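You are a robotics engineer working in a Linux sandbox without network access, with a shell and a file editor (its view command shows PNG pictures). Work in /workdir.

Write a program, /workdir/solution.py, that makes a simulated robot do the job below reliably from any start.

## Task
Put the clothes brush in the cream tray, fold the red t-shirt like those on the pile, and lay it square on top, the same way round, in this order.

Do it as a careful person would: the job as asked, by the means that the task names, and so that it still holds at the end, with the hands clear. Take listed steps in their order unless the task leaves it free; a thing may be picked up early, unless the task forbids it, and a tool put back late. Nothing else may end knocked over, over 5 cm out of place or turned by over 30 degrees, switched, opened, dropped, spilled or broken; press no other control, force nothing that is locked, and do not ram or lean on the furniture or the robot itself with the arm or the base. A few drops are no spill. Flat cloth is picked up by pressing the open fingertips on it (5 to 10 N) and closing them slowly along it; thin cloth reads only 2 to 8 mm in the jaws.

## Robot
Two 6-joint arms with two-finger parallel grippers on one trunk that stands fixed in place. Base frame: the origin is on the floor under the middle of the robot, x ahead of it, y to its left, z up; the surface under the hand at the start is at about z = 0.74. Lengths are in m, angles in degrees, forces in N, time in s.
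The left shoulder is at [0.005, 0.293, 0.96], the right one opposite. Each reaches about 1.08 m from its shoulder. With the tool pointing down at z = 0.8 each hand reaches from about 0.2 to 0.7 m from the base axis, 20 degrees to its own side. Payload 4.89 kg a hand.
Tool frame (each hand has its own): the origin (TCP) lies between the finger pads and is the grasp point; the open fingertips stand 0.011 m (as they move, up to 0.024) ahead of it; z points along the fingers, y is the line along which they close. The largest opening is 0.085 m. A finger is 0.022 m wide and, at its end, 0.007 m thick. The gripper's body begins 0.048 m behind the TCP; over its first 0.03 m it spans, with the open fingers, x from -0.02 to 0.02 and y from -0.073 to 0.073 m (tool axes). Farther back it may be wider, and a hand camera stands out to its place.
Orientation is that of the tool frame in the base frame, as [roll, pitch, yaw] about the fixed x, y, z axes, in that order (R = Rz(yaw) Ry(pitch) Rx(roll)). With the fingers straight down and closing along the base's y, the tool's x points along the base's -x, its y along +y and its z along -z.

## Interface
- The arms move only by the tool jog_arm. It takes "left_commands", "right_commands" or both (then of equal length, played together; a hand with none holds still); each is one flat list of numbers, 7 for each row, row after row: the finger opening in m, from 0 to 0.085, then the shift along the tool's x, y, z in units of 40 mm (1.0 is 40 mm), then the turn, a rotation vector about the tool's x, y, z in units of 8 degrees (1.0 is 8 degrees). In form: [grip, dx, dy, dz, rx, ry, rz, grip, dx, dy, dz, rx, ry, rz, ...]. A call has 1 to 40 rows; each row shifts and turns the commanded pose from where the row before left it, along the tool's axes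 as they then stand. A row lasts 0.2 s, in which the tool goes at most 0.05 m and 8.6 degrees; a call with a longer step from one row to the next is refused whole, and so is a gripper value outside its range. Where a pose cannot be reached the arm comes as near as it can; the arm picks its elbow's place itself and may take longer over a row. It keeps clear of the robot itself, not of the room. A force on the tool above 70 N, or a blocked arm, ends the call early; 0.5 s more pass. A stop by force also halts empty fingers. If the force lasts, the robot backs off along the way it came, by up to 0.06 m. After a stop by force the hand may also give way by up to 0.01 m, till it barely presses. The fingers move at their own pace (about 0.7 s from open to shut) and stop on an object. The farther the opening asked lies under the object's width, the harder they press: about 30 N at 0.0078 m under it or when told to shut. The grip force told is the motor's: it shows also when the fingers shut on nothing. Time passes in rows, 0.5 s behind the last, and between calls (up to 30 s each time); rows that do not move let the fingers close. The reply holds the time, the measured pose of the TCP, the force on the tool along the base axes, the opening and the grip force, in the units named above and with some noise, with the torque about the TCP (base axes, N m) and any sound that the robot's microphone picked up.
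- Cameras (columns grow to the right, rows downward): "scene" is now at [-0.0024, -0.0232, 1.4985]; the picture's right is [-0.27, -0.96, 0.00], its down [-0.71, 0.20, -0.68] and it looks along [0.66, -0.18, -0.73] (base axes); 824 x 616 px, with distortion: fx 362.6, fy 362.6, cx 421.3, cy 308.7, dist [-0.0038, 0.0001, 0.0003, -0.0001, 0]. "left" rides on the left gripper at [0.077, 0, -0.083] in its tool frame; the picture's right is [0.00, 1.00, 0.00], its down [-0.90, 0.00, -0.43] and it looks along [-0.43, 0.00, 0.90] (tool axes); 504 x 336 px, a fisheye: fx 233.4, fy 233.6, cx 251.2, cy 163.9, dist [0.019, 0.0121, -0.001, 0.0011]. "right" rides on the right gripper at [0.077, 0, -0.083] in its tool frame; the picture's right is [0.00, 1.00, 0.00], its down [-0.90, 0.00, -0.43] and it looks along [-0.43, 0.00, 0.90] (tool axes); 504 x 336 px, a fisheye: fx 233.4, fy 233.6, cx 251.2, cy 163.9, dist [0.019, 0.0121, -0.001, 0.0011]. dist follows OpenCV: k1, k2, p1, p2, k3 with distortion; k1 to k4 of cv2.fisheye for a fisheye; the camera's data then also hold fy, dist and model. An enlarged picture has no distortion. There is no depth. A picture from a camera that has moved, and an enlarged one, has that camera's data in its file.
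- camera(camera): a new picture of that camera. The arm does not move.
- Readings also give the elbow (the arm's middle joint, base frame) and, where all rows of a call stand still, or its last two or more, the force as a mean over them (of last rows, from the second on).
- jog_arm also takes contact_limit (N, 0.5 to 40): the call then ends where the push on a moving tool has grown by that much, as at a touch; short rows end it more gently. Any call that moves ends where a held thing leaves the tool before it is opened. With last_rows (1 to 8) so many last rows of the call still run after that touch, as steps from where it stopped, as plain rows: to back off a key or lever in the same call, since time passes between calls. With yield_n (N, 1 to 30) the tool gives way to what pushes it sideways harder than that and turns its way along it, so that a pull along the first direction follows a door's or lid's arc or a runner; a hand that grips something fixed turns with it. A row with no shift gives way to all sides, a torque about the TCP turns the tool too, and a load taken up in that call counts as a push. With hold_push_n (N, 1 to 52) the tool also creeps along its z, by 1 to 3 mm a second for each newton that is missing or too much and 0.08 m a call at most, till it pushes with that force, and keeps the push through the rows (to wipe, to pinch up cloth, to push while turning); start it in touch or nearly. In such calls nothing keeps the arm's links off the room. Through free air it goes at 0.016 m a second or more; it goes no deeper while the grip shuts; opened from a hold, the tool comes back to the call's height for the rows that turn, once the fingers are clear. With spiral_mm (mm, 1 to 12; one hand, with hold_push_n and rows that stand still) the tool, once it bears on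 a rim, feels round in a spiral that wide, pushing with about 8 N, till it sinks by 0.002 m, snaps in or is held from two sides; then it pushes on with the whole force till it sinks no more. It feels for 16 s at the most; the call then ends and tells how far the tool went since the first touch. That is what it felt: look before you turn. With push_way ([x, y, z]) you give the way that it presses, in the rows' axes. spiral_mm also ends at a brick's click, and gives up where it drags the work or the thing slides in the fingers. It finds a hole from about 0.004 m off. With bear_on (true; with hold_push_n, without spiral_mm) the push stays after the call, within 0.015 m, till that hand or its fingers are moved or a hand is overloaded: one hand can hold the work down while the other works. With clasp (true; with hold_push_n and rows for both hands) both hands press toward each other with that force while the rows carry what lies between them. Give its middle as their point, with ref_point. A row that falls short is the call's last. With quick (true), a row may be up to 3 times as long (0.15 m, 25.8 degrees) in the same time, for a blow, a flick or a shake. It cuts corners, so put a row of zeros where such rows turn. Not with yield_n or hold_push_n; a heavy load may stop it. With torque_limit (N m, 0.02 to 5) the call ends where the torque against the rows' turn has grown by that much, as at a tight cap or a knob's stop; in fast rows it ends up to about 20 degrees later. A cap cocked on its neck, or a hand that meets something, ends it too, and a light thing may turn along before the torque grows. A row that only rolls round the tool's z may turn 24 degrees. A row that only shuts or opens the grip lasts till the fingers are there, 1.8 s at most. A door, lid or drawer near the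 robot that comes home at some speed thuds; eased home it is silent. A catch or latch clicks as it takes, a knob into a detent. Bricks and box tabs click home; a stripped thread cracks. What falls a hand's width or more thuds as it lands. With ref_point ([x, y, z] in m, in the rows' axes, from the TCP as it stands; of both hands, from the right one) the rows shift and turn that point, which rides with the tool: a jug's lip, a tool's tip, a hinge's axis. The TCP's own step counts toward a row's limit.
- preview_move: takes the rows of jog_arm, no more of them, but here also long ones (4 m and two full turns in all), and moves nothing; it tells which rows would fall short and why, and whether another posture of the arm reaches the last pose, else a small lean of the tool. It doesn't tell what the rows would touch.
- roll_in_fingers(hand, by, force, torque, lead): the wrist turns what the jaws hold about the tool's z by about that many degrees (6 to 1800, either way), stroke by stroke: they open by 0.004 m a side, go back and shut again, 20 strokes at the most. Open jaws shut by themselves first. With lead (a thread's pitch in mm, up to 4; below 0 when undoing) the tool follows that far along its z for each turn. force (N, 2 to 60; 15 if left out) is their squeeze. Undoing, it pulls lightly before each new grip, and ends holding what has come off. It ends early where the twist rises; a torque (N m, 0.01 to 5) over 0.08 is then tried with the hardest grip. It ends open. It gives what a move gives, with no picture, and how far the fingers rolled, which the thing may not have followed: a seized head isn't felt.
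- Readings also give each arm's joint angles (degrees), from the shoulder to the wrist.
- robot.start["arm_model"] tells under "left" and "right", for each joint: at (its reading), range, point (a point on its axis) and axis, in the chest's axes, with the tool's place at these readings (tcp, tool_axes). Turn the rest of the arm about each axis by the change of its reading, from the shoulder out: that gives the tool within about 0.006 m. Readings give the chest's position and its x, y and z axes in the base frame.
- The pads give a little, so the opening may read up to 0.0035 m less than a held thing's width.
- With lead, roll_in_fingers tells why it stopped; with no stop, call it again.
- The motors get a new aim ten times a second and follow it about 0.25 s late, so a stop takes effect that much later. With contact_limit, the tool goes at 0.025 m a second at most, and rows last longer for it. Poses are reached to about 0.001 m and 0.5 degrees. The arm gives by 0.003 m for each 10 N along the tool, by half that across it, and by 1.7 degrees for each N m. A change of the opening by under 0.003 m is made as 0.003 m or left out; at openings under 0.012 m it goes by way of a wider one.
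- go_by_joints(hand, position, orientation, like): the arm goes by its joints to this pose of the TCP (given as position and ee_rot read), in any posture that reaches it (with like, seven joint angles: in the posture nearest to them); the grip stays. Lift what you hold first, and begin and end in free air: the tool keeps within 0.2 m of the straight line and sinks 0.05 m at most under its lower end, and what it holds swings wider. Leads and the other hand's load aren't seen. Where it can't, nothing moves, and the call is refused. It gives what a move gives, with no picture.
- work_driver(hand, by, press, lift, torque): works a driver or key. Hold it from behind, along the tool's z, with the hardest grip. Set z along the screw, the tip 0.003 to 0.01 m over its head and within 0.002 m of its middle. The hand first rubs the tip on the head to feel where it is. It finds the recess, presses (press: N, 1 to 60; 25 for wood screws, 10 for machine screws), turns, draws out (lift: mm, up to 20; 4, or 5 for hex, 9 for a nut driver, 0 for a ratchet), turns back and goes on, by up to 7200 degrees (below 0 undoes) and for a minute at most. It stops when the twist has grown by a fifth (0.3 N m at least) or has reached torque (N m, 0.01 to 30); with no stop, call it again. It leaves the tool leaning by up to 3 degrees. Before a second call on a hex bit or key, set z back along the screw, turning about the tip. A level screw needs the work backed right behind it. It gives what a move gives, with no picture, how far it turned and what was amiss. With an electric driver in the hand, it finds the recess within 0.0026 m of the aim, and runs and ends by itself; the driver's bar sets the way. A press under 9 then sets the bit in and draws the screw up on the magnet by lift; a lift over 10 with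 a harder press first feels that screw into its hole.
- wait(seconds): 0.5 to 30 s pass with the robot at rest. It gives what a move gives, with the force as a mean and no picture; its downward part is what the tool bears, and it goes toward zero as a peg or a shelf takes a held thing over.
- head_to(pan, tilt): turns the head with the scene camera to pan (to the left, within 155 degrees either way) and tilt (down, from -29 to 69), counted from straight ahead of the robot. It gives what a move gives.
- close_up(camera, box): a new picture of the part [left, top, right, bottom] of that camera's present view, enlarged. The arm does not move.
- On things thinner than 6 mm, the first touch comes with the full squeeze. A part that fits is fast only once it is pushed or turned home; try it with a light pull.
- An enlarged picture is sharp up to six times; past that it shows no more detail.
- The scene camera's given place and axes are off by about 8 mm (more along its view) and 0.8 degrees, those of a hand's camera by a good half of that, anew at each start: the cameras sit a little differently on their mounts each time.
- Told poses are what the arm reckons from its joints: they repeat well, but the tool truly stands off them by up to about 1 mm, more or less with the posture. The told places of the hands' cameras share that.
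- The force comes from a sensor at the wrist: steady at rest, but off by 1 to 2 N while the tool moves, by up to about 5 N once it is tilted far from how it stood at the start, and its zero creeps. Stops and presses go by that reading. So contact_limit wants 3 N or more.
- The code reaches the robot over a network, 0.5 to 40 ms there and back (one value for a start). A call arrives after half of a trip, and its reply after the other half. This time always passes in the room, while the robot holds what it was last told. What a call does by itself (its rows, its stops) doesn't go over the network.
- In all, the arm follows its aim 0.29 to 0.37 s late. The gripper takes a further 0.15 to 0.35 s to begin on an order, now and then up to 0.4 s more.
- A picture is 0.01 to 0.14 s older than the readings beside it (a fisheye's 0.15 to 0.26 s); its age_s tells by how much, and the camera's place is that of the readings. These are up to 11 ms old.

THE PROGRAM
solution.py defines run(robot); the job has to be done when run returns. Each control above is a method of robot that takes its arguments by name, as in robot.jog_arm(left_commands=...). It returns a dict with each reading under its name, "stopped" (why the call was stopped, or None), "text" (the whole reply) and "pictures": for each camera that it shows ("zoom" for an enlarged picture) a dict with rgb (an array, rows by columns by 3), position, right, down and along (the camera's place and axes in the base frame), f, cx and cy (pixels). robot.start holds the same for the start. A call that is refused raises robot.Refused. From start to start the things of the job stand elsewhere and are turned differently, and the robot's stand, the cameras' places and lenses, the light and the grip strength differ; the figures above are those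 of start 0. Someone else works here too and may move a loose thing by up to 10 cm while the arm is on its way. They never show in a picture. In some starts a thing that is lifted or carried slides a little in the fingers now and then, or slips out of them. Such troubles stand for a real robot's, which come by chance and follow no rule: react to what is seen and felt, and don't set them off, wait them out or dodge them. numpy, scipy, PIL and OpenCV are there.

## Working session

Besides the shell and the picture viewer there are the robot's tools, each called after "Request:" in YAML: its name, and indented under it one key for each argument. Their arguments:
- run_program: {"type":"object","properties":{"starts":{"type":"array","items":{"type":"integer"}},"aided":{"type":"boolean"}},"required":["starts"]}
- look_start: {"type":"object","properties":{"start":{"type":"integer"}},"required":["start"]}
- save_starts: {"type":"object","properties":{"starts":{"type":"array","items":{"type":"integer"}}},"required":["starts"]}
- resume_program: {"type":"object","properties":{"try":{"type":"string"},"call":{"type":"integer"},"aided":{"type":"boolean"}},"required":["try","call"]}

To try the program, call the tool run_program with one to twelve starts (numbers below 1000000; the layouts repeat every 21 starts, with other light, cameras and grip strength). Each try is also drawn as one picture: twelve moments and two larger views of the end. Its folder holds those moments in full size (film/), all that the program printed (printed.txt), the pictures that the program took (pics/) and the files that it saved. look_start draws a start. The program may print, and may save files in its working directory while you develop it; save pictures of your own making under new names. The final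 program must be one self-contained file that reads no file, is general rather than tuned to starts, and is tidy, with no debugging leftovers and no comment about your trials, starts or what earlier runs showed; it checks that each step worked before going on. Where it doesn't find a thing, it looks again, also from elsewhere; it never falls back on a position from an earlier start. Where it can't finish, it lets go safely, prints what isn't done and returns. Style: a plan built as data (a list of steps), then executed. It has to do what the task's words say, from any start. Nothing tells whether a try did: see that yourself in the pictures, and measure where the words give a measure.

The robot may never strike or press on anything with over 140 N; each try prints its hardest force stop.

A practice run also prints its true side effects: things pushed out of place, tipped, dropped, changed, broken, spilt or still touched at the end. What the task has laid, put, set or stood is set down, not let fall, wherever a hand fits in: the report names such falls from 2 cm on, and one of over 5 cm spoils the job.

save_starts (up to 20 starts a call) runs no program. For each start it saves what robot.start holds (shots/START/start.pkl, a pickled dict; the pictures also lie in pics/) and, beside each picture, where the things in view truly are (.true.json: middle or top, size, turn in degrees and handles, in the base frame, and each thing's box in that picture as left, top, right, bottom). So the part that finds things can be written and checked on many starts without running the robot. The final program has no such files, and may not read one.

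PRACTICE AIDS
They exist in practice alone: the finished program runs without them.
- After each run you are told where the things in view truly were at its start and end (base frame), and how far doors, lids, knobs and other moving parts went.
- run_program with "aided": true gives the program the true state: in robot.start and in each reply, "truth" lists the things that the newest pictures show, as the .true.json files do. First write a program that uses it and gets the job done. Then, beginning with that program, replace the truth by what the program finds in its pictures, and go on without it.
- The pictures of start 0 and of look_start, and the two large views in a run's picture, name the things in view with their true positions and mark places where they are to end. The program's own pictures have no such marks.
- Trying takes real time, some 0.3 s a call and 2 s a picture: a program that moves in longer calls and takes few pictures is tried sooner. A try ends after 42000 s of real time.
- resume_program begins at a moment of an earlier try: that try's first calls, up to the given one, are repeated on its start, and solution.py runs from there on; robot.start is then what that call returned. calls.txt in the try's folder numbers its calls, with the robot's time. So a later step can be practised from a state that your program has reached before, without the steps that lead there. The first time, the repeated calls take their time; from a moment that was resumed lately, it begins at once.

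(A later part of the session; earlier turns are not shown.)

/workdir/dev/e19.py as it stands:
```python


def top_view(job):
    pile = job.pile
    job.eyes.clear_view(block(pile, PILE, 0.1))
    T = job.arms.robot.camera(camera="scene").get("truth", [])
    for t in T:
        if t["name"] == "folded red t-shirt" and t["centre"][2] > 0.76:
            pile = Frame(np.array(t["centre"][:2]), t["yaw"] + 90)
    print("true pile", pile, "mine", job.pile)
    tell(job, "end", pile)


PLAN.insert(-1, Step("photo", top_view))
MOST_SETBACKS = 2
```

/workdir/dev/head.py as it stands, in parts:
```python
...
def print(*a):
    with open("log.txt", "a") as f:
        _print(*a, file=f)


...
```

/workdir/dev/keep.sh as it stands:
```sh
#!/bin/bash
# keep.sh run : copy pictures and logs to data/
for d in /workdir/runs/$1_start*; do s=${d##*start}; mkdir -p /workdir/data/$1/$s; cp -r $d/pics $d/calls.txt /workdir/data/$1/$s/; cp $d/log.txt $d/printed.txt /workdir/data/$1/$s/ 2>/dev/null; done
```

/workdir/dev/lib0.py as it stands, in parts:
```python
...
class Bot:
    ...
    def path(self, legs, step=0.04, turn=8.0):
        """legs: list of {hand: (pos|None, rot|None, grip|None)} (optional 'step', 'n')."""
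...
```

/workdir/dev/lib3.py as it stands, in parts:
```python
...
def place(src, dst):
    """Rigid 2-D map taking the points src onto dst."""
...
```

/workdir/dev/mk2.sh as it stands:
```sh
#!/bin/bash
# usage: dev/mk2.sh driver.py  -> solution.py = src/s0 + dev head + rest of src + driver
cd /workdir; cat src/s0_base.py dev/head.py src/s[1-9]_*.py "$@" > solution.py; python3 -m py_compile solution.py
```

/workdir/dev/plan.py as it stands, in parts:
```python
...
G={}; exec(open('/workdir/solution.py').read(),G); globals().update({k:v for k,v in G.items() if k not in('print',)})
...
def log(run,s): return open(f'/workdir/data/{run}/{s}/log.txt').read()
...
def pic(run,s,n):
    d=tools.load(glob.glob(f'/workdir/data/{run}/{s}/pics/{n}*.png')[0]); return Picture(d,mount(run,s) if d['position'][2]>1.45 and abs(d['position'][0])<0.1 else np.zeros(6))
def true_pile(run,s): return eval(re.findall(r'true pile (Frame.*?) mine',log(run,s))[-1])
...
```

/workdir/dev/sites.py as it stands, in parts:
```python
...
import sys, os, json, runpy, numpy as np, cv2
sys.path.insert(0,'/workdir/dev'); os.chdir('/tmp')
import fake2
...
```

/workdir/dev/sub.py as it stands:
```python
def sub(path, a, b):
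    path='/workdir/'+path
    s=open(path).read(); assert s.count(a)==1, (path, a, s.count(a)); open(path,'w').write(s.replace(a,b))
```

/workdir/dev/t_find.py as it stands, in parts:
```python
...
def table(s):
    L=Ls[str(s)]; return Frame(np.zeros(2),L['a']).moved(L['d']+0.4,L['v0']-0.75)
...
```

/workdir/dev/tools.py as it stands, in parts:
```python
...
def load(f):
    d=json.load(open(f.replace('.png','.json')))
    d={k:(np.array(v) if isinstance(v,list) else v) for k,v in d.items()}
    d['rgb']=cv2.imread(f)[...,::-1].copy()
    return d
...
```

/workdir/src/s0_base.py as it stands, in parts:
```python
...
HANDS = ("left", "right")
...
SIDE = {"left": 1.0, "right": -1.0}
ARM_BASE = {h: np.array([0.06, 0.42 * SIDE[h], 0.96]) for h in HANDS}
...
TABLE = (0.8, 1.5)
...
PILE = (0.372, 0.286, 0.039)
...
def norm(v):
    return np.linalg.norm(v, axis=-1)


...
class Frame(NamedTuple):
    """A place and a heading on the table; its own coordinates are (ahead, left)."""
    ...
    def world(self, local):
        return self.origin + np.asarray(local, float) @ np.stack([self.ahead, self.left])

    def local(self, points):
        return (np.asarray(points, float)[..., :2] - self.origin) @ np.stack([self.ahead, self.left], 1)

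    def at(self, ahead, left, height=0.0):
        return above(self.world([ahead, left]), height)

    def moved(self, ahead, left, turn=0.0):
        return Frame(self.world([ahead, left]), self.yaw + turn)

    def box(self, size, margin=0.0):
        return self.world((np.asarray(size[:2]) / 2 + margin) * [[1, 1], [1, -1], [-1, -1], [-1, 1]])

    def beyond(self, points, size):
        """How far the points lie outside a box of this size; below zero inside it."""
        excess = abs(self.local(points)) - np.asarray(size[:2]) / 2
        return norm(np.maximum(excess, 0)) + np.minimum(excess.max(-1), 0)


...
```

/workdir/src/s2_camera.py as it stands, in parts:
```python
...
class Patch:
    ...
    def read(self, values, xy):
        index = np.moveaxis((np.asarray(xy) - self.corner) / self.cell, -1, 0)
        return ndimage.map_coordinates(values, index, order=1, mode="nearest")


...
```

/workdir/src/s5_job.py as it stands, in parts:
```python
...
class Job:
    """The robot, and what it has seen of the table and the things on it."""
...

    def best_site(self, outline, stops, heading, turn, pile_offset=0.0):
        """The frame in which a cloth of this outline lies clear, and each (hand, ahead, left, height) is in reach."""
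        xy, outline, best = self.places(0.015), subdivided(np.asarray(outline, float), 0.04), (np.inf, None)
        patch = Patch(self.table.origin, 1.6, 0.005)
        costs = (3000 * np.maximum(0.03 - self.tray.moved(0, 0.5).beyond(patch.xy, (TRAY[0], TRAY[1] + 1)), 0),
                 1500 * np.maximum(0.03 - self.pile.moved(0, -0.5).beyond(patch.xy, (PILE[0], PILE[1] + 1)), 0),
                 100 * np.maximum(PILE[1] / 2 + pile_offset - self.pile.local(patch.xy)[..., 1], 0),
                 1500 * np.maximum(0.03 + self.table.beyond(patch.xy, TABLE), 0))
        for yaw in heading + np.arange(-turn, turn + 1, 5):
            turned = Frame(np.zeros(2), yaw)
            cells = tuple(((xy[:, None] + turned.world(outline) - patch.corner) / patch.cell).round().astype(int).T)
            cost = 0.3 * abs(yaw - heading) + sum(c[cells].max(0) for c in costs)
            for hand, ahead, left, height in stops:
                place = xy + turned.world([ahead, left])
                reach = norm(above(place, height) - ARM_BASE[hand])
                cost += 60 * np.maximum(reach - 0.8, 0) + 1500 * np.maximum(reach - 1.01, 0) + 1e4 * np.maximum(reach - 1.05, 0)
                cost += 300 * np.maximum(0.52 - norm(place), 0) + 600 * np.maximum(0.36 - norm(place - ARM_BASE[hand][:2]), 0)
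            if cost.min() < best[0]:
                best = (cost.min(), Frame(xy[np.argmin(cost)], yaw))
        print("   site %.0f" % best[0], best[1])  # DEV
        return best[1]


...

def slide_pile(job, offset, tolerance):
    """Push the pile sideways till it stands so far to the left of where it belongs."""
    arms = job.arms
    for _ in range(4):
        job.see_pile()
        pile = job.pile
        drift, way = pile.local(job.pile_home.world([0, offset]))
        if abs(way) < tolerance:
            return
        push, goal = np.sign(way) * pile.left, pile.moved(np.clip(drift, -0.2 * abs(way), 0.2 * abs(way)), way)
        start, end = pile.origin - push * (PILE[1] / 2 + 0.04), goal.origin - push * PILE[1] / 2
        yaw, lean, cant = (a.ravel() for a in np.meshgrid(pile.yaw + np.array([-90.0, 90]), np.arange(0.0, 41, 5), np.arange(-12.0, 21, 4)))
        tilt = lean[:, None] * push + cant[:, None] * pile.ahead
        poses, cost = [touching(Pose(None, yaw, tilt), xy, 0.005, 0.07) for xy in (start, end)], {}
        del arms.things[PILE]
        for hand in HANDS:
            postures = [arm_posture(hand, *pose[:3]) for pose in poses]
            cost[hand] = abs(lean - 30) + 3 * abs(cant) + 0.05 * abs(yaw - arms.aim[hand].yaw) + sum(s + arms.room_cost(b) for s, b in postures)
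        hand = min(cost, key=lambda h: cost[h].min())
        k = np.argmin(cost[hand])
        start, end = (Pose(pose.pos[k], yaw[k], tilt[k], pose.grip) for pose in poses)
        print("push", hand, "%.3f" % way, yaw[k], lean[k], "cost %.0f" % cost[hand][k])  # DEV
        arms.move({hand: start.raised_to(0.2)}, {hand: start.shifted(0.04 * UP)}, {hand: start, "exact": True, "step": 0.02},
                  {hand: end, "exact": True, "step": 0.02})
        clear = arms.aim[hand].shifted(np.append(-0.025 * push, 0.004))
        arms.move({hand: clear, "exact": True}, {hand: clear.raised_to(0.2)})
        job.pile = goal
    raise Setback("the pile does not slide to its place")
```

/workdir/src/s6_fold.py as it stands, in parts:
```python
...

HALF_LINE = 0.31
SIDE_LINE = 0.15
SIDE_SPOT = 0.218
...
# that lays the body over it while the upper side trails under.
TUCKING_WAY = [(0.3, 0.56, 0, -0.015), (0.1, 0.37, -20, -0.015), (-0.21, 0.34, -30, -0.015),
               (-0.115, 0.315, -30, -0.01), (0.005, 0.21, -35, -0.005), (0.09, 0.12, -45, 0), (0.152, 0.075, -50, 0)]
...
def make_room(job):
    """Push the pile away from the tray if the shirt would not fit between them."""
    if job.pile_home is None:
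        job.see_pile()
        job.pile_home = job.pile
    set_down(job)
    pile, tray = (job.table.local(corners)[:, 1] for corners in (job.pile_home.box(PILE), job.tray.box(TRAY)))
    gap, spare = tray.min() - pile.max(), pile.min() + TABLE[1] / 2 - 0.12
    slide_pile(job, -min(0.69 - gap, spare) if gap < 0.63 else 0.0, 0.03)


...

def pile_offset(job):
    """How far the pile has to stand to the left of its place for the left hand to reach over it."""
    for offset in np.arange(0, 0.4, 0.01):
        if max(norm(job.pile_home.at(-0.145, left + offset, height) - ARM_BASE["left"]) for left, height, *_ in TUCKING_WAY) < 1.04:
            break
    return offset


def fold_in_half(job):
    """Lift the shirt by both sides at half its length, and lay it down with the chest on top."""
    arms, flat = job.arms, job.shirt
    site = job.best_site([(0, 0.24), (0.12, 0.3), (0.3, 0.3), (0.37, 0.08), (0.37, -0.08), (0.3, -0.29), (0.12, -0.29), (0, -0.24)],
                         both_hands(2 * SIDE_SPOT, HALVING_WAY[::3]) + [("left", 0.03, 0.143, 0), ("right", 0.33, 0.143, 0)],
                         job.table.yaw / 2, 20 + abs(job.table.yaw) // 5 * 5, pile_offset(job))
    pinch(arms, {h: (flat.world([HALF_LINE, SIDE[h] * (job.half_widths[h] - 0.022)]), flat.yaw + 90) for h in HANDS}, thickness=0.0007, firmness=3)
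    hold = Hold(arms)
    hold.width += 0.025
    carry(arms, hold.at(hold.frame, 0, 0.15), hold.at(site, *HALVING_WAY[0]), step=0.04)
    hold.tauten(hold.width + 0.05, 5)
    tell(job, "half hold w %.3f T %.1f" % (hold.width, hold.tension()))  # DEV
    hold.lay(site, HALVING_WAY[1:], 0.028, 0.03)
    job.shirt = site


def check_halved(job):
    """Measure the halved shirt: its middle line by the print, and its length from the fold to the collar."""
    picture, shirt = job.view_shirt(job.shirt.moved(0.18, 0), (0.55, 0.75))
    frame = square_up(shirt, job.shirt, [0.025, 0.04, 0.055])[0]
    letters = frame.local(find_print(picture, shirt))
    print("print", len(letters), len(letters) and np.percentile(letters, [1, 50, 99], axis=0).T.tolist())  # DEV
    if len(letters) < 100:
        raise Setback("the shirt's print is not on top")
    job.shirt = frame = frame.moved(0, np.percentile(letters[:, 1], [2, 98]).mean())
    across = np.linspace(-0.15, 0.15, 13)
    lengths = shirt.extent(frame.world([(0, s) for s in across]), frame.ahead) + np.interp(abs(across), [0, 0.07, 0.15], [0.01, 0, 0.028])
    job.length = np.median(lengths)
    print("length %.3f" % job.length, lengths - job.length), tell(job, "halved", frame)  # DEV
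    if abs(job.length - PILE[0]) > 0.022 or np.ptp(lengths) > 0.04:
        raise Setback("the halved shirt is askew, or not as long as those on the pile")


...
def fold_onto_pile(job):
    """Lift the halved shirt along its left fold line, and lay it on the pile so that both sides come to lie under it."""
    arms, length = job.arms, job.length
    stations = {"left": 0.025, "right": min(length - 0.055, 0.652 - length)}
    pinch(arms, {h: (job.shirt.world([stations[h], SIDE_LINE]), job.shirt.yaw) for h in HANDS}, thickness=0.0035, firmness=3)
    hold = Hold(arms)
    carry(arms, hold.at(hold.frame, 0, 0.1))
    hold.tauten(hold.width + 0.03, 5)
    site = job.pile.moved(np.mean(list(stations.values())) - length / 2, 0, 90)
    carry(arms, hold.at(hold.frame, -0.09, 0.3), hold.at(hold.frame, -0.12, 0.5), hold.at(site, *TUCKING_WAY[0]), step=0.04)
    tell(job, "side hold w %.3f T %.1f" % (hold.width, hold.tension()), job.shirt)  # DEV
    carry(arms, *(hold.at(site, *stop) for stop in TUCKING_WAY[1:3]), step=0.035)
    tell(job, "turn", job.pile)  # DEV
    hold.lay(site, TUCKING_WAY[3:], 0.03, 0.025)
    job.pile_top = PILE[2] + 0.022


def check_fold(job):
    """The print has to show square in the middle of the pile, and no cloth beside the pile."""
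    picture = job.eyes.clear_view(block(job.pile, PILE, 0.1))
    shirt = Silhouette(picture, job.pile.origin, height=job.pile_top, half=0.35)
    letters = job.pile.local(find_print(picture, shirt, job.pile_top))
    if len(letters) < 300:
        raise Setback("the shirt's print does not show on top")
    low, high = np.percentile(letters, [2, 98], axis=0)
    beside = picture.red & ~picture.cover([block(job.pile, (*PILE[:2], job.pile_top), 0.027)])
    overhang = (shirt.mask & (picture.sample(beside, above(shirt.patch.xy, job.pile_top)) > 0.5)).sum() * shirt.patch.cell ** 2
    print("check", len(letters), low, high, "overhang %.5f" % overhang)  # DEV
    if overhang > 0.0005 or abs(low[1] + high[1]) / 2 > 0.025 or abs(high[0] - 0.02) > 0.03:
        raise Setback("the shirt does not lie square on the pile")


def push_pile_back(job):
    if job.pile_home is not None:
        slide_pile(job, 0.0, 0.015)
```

View /tmp/m.png

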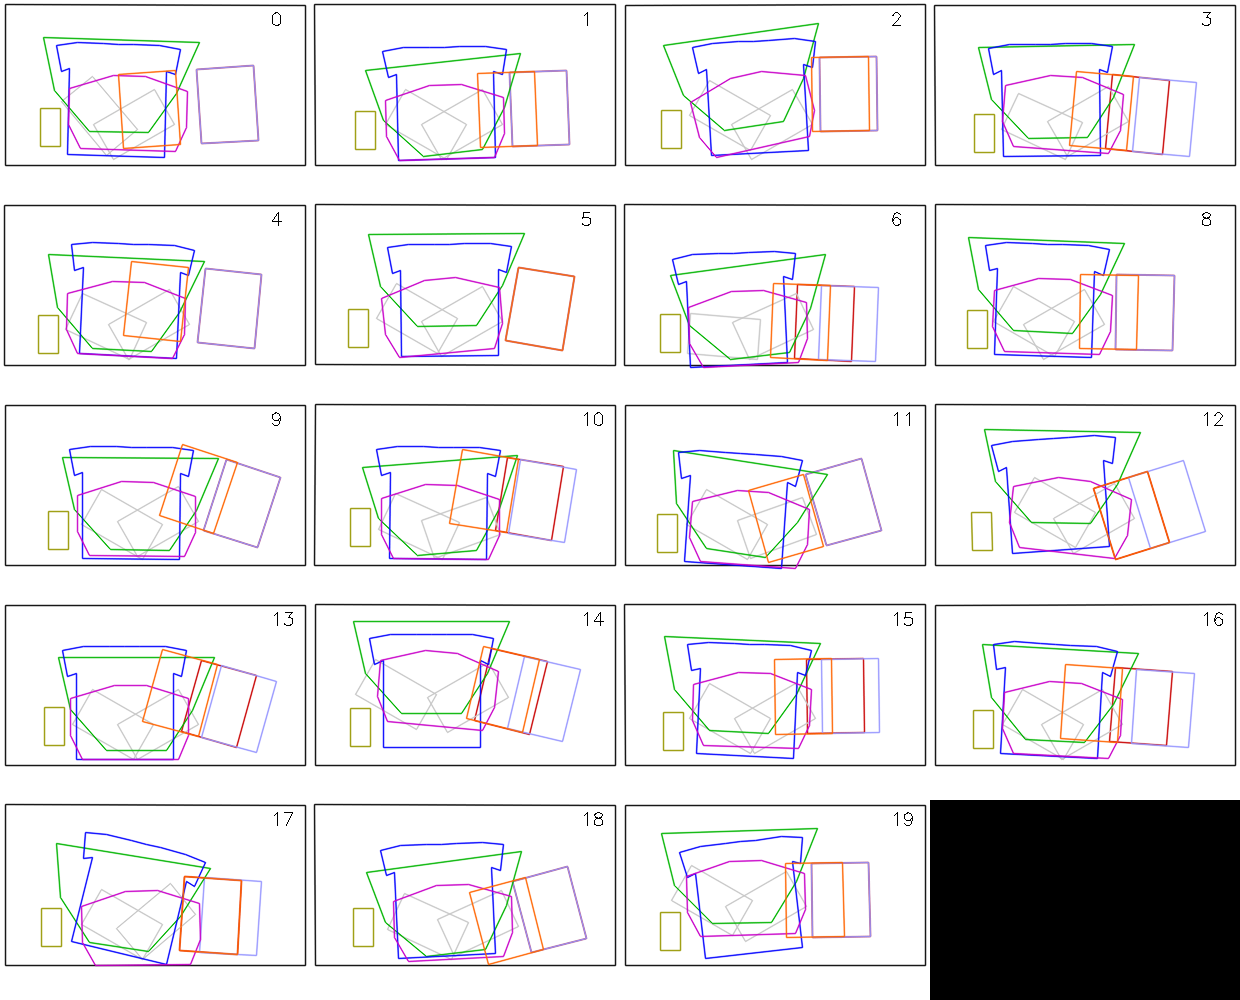

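```bash
cd /workdir && cat > /tmp/ed.py <<'EOF'
import sys; sys.path.insert(0,'/workdir/dev')
from sub import sub
sub('src/s5_job.py','def best_site(self, outline, stops, heading, turn, pile_offset=0.0):','def best_site(self, outline, stops, heading, turn, later_pile=None):')
sub('src/s5_job.py','100 * np.maximum(PILE[1] / 2 + pile_offset - self.pile.local(patch.xy)[..., 1], 0)','100 * np.maximum(PILE[1] / 2 - (later_pile or self.pile).local(patch.xy)[..., 1], 0)')
sub('src/s5_job.py','''def slide_pile(job, offset, tolerance):
    """Push the pile sideways till it stands so far to the left of where it belongs."""''','''def slide_pile(job, place, tolerance):
    """Push the pile sideways with the open fingers till it stands at this place."""''')
sub('src/s5_job.py','pile.local(job.pile_home.world([0, offset]))','pile.local(place.origin)')
sub('src/s5_job.py','''        push, goal = np.sign(way) * pile.left, pile.moved(np.clip(drift, -0.2 * abs(way), 0.2 * abs(way)), way)
        start, end = pile.origin - push * (PILE[1] / 2 + 0.04), goal.origin - push * PILE[1] / 2
''','''        push, goal = np.sign(way) * pile.left, pile.moved(np.clip(drift, -0.3 * abs(way), 0.3 * abs(way)), way)
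        course = (goal.origin - pile.origin) / abs(way)
        start, end = pile.origin - course * (PILE[1] / 2 + 0.04), goal.origin - course * PILE[1] / 2
''')
sub('src/s5_job.py','print("push", hand, "%.3f" % way,','print("push", hand, "%.3f %.3f" % (way, drift),')
sub('src/s6_fold.py','slide_pile(job, -min(0.69 - gap, spare) if gap < 0.63 else 0.0, 0.03)','slide_pile(job, job.pile_home.moved(0, -min(0.69 - gap, spare) if gap < 0.63 else 0), 0.03)')
s=open('/workdir/src/s6_fold.py').read()
a,b=s.index('def pile_offset'),s.index('def fold_in_half')
s=s[:a]+'''def folding_place(job):
    """The nearest place for the pile at which both hands reach across it."""
    def cost(pile):
        reach = max(norm(pile.at(-0.14 * SIDE[h], left, height) - ARM_BASE[h]) for h in HANDS for left, height, *_ in TUCKING_WAY)
        overhang = job.table.beyond(pile.box(PILE, 0.02), TABLE).max()
        return abs(job.pile_home.local(pile.origin)) @ [0.2, 1] + 5 * max(reach - 1.04, 0) + 3 * max(overhang, 0)

    return min((job.pile_home.moved(slant * way, way) for way in np.arange(0, 0.45, 0.01) for slant in (0, -0.1, -0.22)), key=cost)


'''+s[b:]
s=s.replace('pile_offset(job)','folding_place(job)').replace('slide_pile(job, 0.0, 0.015)','slide_pile(job, job.pile_home, 0.015)')
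s=s.replace('[(0.3, 0.56, 0, -0.015), (0.1, 0.37, -20, -0.015),','[(0.23, 0.56, 0, -0.015), (0.05, 0.37, -20, -0.015),')
open('/workdir/src/s6_fold.py','w').write(s)
EOF
python3 /tmp/ed.py; sh dev/mk2.sh dev/e19.py
python3 dev/sites.py 0 1 2 3 4 5 6 8 9 10 11 12 13 14 15 16 17 18 19 | sed 's/|hang//g; s/|diag|diag//; s/|sleeve|flat//; s/|half|halved//; s/push //g; s/ight//g; s/site //g'
```

```text
0 t 146 2|24|33|25|66|r 0.440 -0.044 -83.5 5.0 cost 33|side|turn|r -0.440 0.044 96.5 30.0 cost 4 {}
1 t 137 16|11|111|47|107|r 0.150 -0.033 89.5 10.0 cost 23|side|turn|r -0.150 0.033 -90.5 30.0 cost 4 {}
2 t 139 10|2|23|14|34|r 0.030 -0.007 84.5 10.0 cost 23|side|turn|r -0.030 0.007 84.5 30.0 cost 4 {}
3 t 146 r -0.138 -0.000 82.5 30.0 cost 4|3|12|20|21|47|r 0.298 -0.035 82.5 20.0 cost 14|side|turn|r -0.160 0.035 -97.5 30.0 cost 4 {}
4 t 138 12|14|48|48|59|r 0.320 -0.070 89.5 0.0 cost 36|side|turn|r -0.320 0.070 -90.5 30.0 cost 4 {}
5 t 121 10|1|23|12|41|side|turn {}
6 t 144 r -0.121 -0.000 82.5 30.0 cost 4|16|19|82|129|124|r 0.241 0.000 82.5 20.0 cost 14|side|turn|r -0.120 -0.000 -97.5 30.0 cost 4 {}
8 t 136 8|7|26|20|57|r 0.160 -0.035 93.5 30.0 cost 4|side|turn|left -0.160 0.035 -86.5 30.0 cost 4 {}
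9 t 138 10|8|17|29|43|r 0.180 -0.040 72.5 0.0 cost 33|side|turn|r -0.180 0.040 -107.5 25.0 cost 10 {}
10 t 143 r -0.066 -0.000 81.5 30.0 cost 8|14|12|45|41|55|r 0.226 -0.035 81.5 15.0 cost 21|side|turn|r -0.160 0.035 -98.5 15.0 cost 20 {}
11 t 138 20|13|182|164|206|r 0.300 0.000 -66.5 0.0 cost 80|side|turn|r -0.300 -0.000 113.5 30.0 cost 4 {}
12 t 145 r -0.185 0.000 -70.5 30.0 cost 4|11|1|55|22|123|r 0.185 -0.000 109.5 0.0 cost 34|side|turn {}
13 t 144 r -0.105 -0.000 74.5 30.0 cost 4|6|10|18|29|45|r 0.265 -0.035 74.5 10.0 cost 23|side|turn|r -0.160 0.035 74.5 30.0 cost 8 {}
14 t 145 r -0.169 -0.000 76.5 30.0 cost 4|4|4|17|3|34|r 0.209 -0.004 76.5 25.0 cost 8|side|turn|left -0.040 0.004 -103.5 30.0 cost 4 {}
15 t 147 r -0.072 0.000 -84.5 30.0 cost 4|6|5|19|14|41|r 0.212 -0.031 95.5 15.0 cost 19|side|turn|r -0.140 0.031 -84.5 30.0 cost 4 {}
16 t 147 r -0.110 -0.000 -87.5 30.0 cost 4|7|11|23|30|54|r 0.330 -0.048 92.5 15.0 cost 21|side|turn|r -0.220 0.048 -87.5 30.0 cost 4 {}
17 t 139 left -0.099 -0.000 -85.5 30.0 cost 4|25|8|80|87|196|r 0.099 0.000 94.5 10.0 cost 23|side|turn {}
18 t 139 13|12|67|42|87|r 0.220 -0.000 99.5 0.0 cost 34|side|turn|r -0.220 0.000 -80.5 30.0 cost 4 {}
19 t 137 7|4|20|6|33|r 0.120 -0.012 87.5 30.0 cost 3|side|turn|left -0.120 0.012 -92.5 30.0 cost 4 {}
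```

```bash
cd /workdir && echo "mount [0.0029, -0.0079, -0.0032, -0.0034, -0.005, 0.0157]" >> data/026/5/log.txt && cat > dev/t_check.py <<'EOF'
import sys; sys.path.insert(0,'/workdir/dev')
from plan import *
import types, json
G['print']=print; G['tell']=lambda *a:None
Ls=json.load(open('/workdir/dev/layouts.json'))
def table(s):
    L=Ls[str(int(s)%21)]; return Frame(np.zeros(2),L['a']).moved(L['d']+0.4,L['v0']-0.75)
def fold(run,s,n,mine=True):
    p=pic(run,s,n); job=types.SimpleNamespace(pile=true_pile(run,s),pile_top=0.061,eyes=types.SimpleNamespace(clear_view=lambda *a:p))
    m=re.findall(r'true pile .* mine (Frame.*)',log(run,s))
    if m and mine: job.pile=eval(m[-1])
    try: check_fold(job)
    except Setback as e: print('  SETBACK',e)
def half(run,s,n,k=1):
    p=pic(run,s,n); job=Job.__new__(Job); L=Ls[str(int(s)%21)]
    job.pile=Frame(np.array(L['pile']),L['pile_yaw']); job.table=table(s); job.eyes=types.SimpleNamespace(clear_view=lambda *a:p)
    job.shirt=eval(re.findall(r'squared (Frame.*?) edge',log(run,s))[k])
    try: check_halved(job)
    except Setback as e: print('  SETBACK',e)
if __name__=='__main__':
    for a in [('025',13,'151'),('025',4,'172'),('025',5,'145'),('026',5,'185')]: fold(*a)
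    for a in [('025',13,'122'),('025',4,'141'),('025',5,'119')]: half(*a)
EOF
python3 dev/t_check.py | grep -v squared
```

```text
check 540 [-0.065 -0.055] [0.015 0.076] overhang 0.00000
check 539 [-0.058 -0.04 ] [0.021 0.09 ] overhang 0.00000
check 526 [-0.051 -0.06 ] [0.017 0.07 ] overhang 0.00000
check 631 [-0.074 -0.067] [0.007 0.065] overhang 0.00000
print 612 [[0.12647287439926758, 0.18342323297354363, 0.20420673766452757], [-0.06836297175317955, -0.0020209625757254, 0.06942524310561393]]
length 0.376 [-0.006 -0.006 -0.005  0.005  0.002 -0.002  0.    -0.004 -0.004  0.014
  0.006  0.006  0.005]
print 650 [[0.1329614561066674, 0.1898311714946022, 0.2113975156795551], [-0.06251782851606905, 0.009649114158591755, 0.07518725641963]]
length 0.381 [-0.004 -0.001  0.003  0.013 -0.001 -0.002  0.003  0.     0.002  0.014
  0.001 -0.002 -0.003]
print 644 [[0.11986468295407428, 0.1748264539183062, 0.1960993678191877], [-0.050844759733357975, 0.013504662515265857, 0.08625700395135812]]
length 0.362 [-0.001  0.     0.     0.009  0.004  0.002  0.002 -0.002 -0.002  0.005
 -0.003 -0.003 -0.007]
```

```bash
cd /workdir && cat > /tmp/ed.py <<'EOF'
import sys; sys.path.insert(0,'/workdir/dev')
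from sub import sub
sub('src/s6_fold.py','HALF_LINE = 0.31\n','HALF_LINE = 0.322\n')
sub('src/s6_fold.py','np.interp(abs(across), [0, 0.07, 0.15], [0.01, 0, 0.028])','np.interp(abs(across), [0, 0.05, 0.075, 0.1, 0.15], [0.019, 0.013, 0.002, 0.02, 0.04])')
sub('src/s6_fold.py','min(length - 0.055, 0.652 - length)','min(length - 0.065, 0.66 - length)')
sub('src/s6_fold.py','abs(high[0] - 0.02)','abs(high[0] - 0.012)')
EOF
python3 /tmp/ed.py; sh dev/mk2.sh dev/e19.py; python3 dev/t_check.py | grep length; python3 dev/sites.py 0 11
```

```text
length 0.384 [-0.002 -0.003 -0.003 -0.003  0.004  0.     0.001 -0.002 -0.002  0.006
length 0.391 [-0.002  0.     0.003  0.004  0.    -0.002  0.002  0.     0.003  0.005
length 0.372 [ 0.001  0.001  0.     0.     0.004  0.002  0.001 -0.002 -0.002 -0.004
0 t 146 site 2|hang|site 24|hang|site 33|diag|diag|site 26|sleeve|flat|site 66|half|halved|push right 0.440 -0.044 -83.5 5.0 cost 33|side|turn|push right -0.440 0.044 -83.5 30.0 cost 4 {}
11 t 141 site 20|hang|site 13|hang|site 182|diag|diag|site 166|sleeve|flat|site 206|half|halved|push right 0.300 0.000 -66.5 0.0 cost 80|side|turn|push right -0.300 -0.000 -66.5 30.0 cost 4 {'arms': 1}
```

Request:
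run_program:
  starts: [0,3,6,9,11,12]
  aided: true

```text
start 0: the program ran to its end; ended at 409 s after 241 calls; force stops 0; side effects: staff tray was pushed out of place; picture: runs/027_start0/film.png
truly, at the start (base frame, m): clothes brush middle [0.693, -0.649, 0.794], turned -73.0 degrees; staff tray top [0.581, 0.167, 0.744], turned -88.0 degrees; red t-shirt middle [0.716, -0.3, 0.781], its own corners (two of the hem, then the upper outer ends) [[0.573, -0.295, 0.742], [0.711, -0.282, 0.741], [0.653, -0.398, 0.743], [0.628, -0.243, 0.741]], the middle of its top edge [0.853, -0.272, 0.749], 13% lying open; cream tray middle [0.581, 0.167, 0.751], turned -88.0 degrees; folded red t-shirt middle [0.741, -0.711, 0.769], turned -83.0 degrees
truly, at the end (base frame, m): clothes brush middle [0.645, -0.531, 0.768], turned -90.0 degrees; staff tray top [0.618, -0.56, 0.765], turned -90.0 degrees; red t-shirt middle [0.713, -0.653, 0.798], its own corners (two of the hem, then the upper outer ends) [[0.814, -0.664, 0.781], [0.822, -0.751, 0.781], [0.771, -0.859, 0.79], [0.761, -0.651, 0.791]], the middle of its top edge [0.888, -0.602, 0.785], 25% lying open
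SETBACK check_fold the shirt's print does not show on top
SETBACK open_out the fingers do not get hold of the cloth

start 3: the program ran to its end; ended at 403 s after 229 calls; force stops 0; side effects: none; picture: runs/027_start3/film.png
truly, at the start (base frame, m): clothes brush middle [0.614, -0.428, 0.794], turned -87.0 degrees; staff tray top [0.578, 0.265, 0.744], turned -92.0 degrees; red t-shirt middle [0.72, -0.159, 0.781], its own corners (two of the hem, then the upper outer ends) [[0.579, -0.14, 0.742], [0.717, -0.141, 0.741], [0.649, -0.25, 0.743], [0.638, -0.094, 0.741]], the middle of its top edge [0.86, -0.144, 0.749], 13% lying open; folded red t-shirt middle [0.646, -0.5, 0.769], turned -98.0 degrees; cream tray middle [0.578, 0.265, 0.751], turned -92.0 degrees; folded red t-shirt middle [0.661, -0.514, 0.749], turned -100.0 degrees
truly, at the end (base frame, m): clothes brush middle [0.575, 0.268, 0.759], turned -91.0 degrees; staff tray top [0.578, 0.265, 0.744], turned -92.0 degrees; red t-shirt middle [0.61, 0.012, 0.778], its own corners (two of the hem, then the upper outer ends) [[0.596, 0.139, 0.742], [0.602, 0.032, 0.747], [0.63, -0.065, 0.754], [0.566, 0.05, 0.793]], the middle of its top edge [0.552, 0.009, 0.783], 13% lying open; cream tray middle [0.578, 0.265, 0.751], turned -92.0 degrees
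SETBACK check_fold the shirt does not lie square on the pile
SETBACK lay_flat the fingers do not get hold of the cloth

start 6: the program ran to its end; ended at 254 s after 148 calls; force stops 0; side effects: none; picture: runs/027_start6/film.png
truly, at the start (base frame, m): clothes brush middle [0.698, -0.329, 0.794], turned -87.0 degrees; staff tray top [0.748, 0.369, 0.744], turned -96.0 degrees; red t-shirt middle [0.818, 0.013, 0.781], its own corners (two of the hem, then the upper outer ends) [[0.721, 0.118, 0.742], [0.827, 0.029, 0.741], [0.705, -0.012, 0.743], [0.796, 0.116, 0.741]], the middle of its top edge [0.936, -0.064, 0.749], 13% lying open; cream tray middle [0.748, 0.369, 0.751], turned -96.0 degrees; folded red t-shirt middle [0.728, -0.401, 0.769], turned -98.0 degrees; folded red t-shirt middle [0.744, -0.414, 0.749], turned -101.0 degrees
truly, at the end (base frame, m): clothes brush middle [0.752, 0.372, 0.759], turned -96.0 degrees; staff tray top [0.748, 0.369, 0.744], turned -96.0 degrees; red t-shirt middle [0.704, -0.413, 0.791], its own corners (two of the hem, then the upper outer ends) [[0.852, -0.351, 0.792], [0.805, -0.464, 0.781], [0.742, -0.404, 0.784], [0.763, -0.432, 0.798]], the middle of its top edge [0.897, -0.423, 0.781], 31% lying open; cream tray middle [0.748, 0.369, 0.751], turned -96.0 degrees; folded red t-shirt middle [0.72, -0.405, 0.769], turned -97.0 degrees

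start 9: the program ran to its end; ended at 252 s after 148 calls; force stops 0; side effects: none; picture: runs/027_start9/film.png
truly, at the start (base frame, m): clothes brush middle [0.743, -0.421, 0.794], turned -97.0 degrees; staff tray top [0.615, 0.416, 0.744], turned -89.0 degrees; red t-shirt middle [0.665, -0.023, 0.781], its own corners (two of the hem, then the upper outer ends) [[0.524, 0.0, 0.742], [0.663, -0.005, 0.741], [0.591, -0.112, 0.743], [0.585, 0.044, 0.741]], the middle of its top edge [0.805, -0.012, 0.749], 13% lying open; cream tray middle [0.615, 0.416, 0.751], turned -89.0 degrees
truly, at the end (base frame, m): clothes brush middle [0.621, 0.419, 0.759], turned -89.0 degrees; staff tray top [0.615, 0.416, 0.744], turned -89.0 degrees; red t-shirt middle [0.739, -0.5, 0.79], its own corners (two of the hem, then the upper outer ends) [[0.888, -0.431, 0.793], [0.813, -0.548, 0.786], [0.801, -0.477, 0.78], [0.798, -0.542, 0.789]], the middle of its top edge [0.937, -0.537, 0.781], 32% lying open; cream tray middle [0.615, 0.416, 0.751], turned -89.0 degrees

start 11: the program ran to its end; ended at 217 s after 128 calls; force stops 0; side effects: none; picture: runs/027_start11/film.png
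truly, at the start (base frame, m): clothes brush middle [0.849, -0.331, 0.794], turned -56.0 degrees; staff tray top [0.643, 0.474, 0.744], turned -84.0 degrees; red t-shirt middle [0.786, 0.006, 0.781], its own corners (two of the hem, then the upper outer ends) [[0.649, 0.046, 0.742], [0.786, 0.024, 0.741], [0.702, -0.074, 0.743], [0.714, 0.083, 0.741]], the middle of its top edge [0.926, 0.0, 0.749], 13% lying open; cream tray middle [0.643, 0.474, 0.751], turned -84.0 degrees; folded red t-shirt middle [0.912, -0.376, 0.769], turned -67.0 degrees
truly, at the end (base frame, m): clothes brush middle [0.646, 0.479, 0.759], turned -83.0 degrees; staff tray top [0.643, 0.474, 0.744], turned -84.0 degrees; red t-shirt middle [0.719, 0.072, 0.78], its own corners (two of the hem, then the upper outer ends) [[0.722, 0.011, 0.757], [0.819, -0.002, 0.741], [0.637, 0.086, 0.741], [0.689, 0.113, 0.82]], the middle of its top edge [0.761, 0.088, 0.771], 13% lying open
SETBACK open_out a move with the shirt was cut short (out of reach)
SETBACK open_out a move with the shirt was cut short (out of reach)

start 12: the program ran to its end; ended at 247 s after 148 calls; force stops 0; side effects: none; picture: runs/027_start12/film.png
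truly, at the start (base frame, m): clothes brush middle [0.518, -0.048, 0.794], turned -60.0 degrees; staff tray top [0.47, 0.646, 0.744], turned -87.0 degrees; red t-shirt middle [0.643, 0.243, 0.781], its own corners (two of the hem, then the upper outer ends) [[0.508, 0.288, 0.742], [0.644, 0.261, 0.741], [0.556, 0.167, 0.743], [0.575, 0.323, 0.741]], the middle of its top edge [0.783, 0.232, 0.749], 13% lying open; folded red t-shirt middle [0.579, -0.097, 0.769], turned -70.0 degrees; folded red t-shirt middle [0.594, -0.099, 0.749], turned -73.0 degrees; cream tray middle [0.47, 0.646, 0.751], turned -87.0 degrees
truly, at the end (base frame, m): clothes brush middle [0.473, 0.65, 0.759], turned -87.0 degrees; staff tray top [0.47, 0.646, 0.744], turned -87.0 degrees; red t-shirt middle [0.562, -0.1, 0.79], its own corners (two of the hem, then the upper outer ends) [[0.67, 0.008, 0.784], [0.679, -0.078, 0.781], [0.615, -0.029, 0.78], [0.62, -0.116, 0.794]], the middle of its top edge [0.742, -0.037, 0.781], 30% lying open; folded red t-shirt middle [0.576, -0.089, 0.769], turned -72.0 degrees; folded red t-shirt middle [0.59, -0.087, 0.749], turned -73.0 degrees
```

```bash
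cd /workdir && sh dev/keep.sh 027; ls data/027; wc -l src/*.py
```

```text
0
11
12
3
6
9
  374 src/s0_base.py
  116 src/s1_cloth.py
  178 src/s2_camera.py
  123 src/s3_find.py
   84 src/s4_shirt.py
  299 src/s5_job.py
  269 src/s6_fold.py
   58 src/s7_plan.py
 1501 total
```

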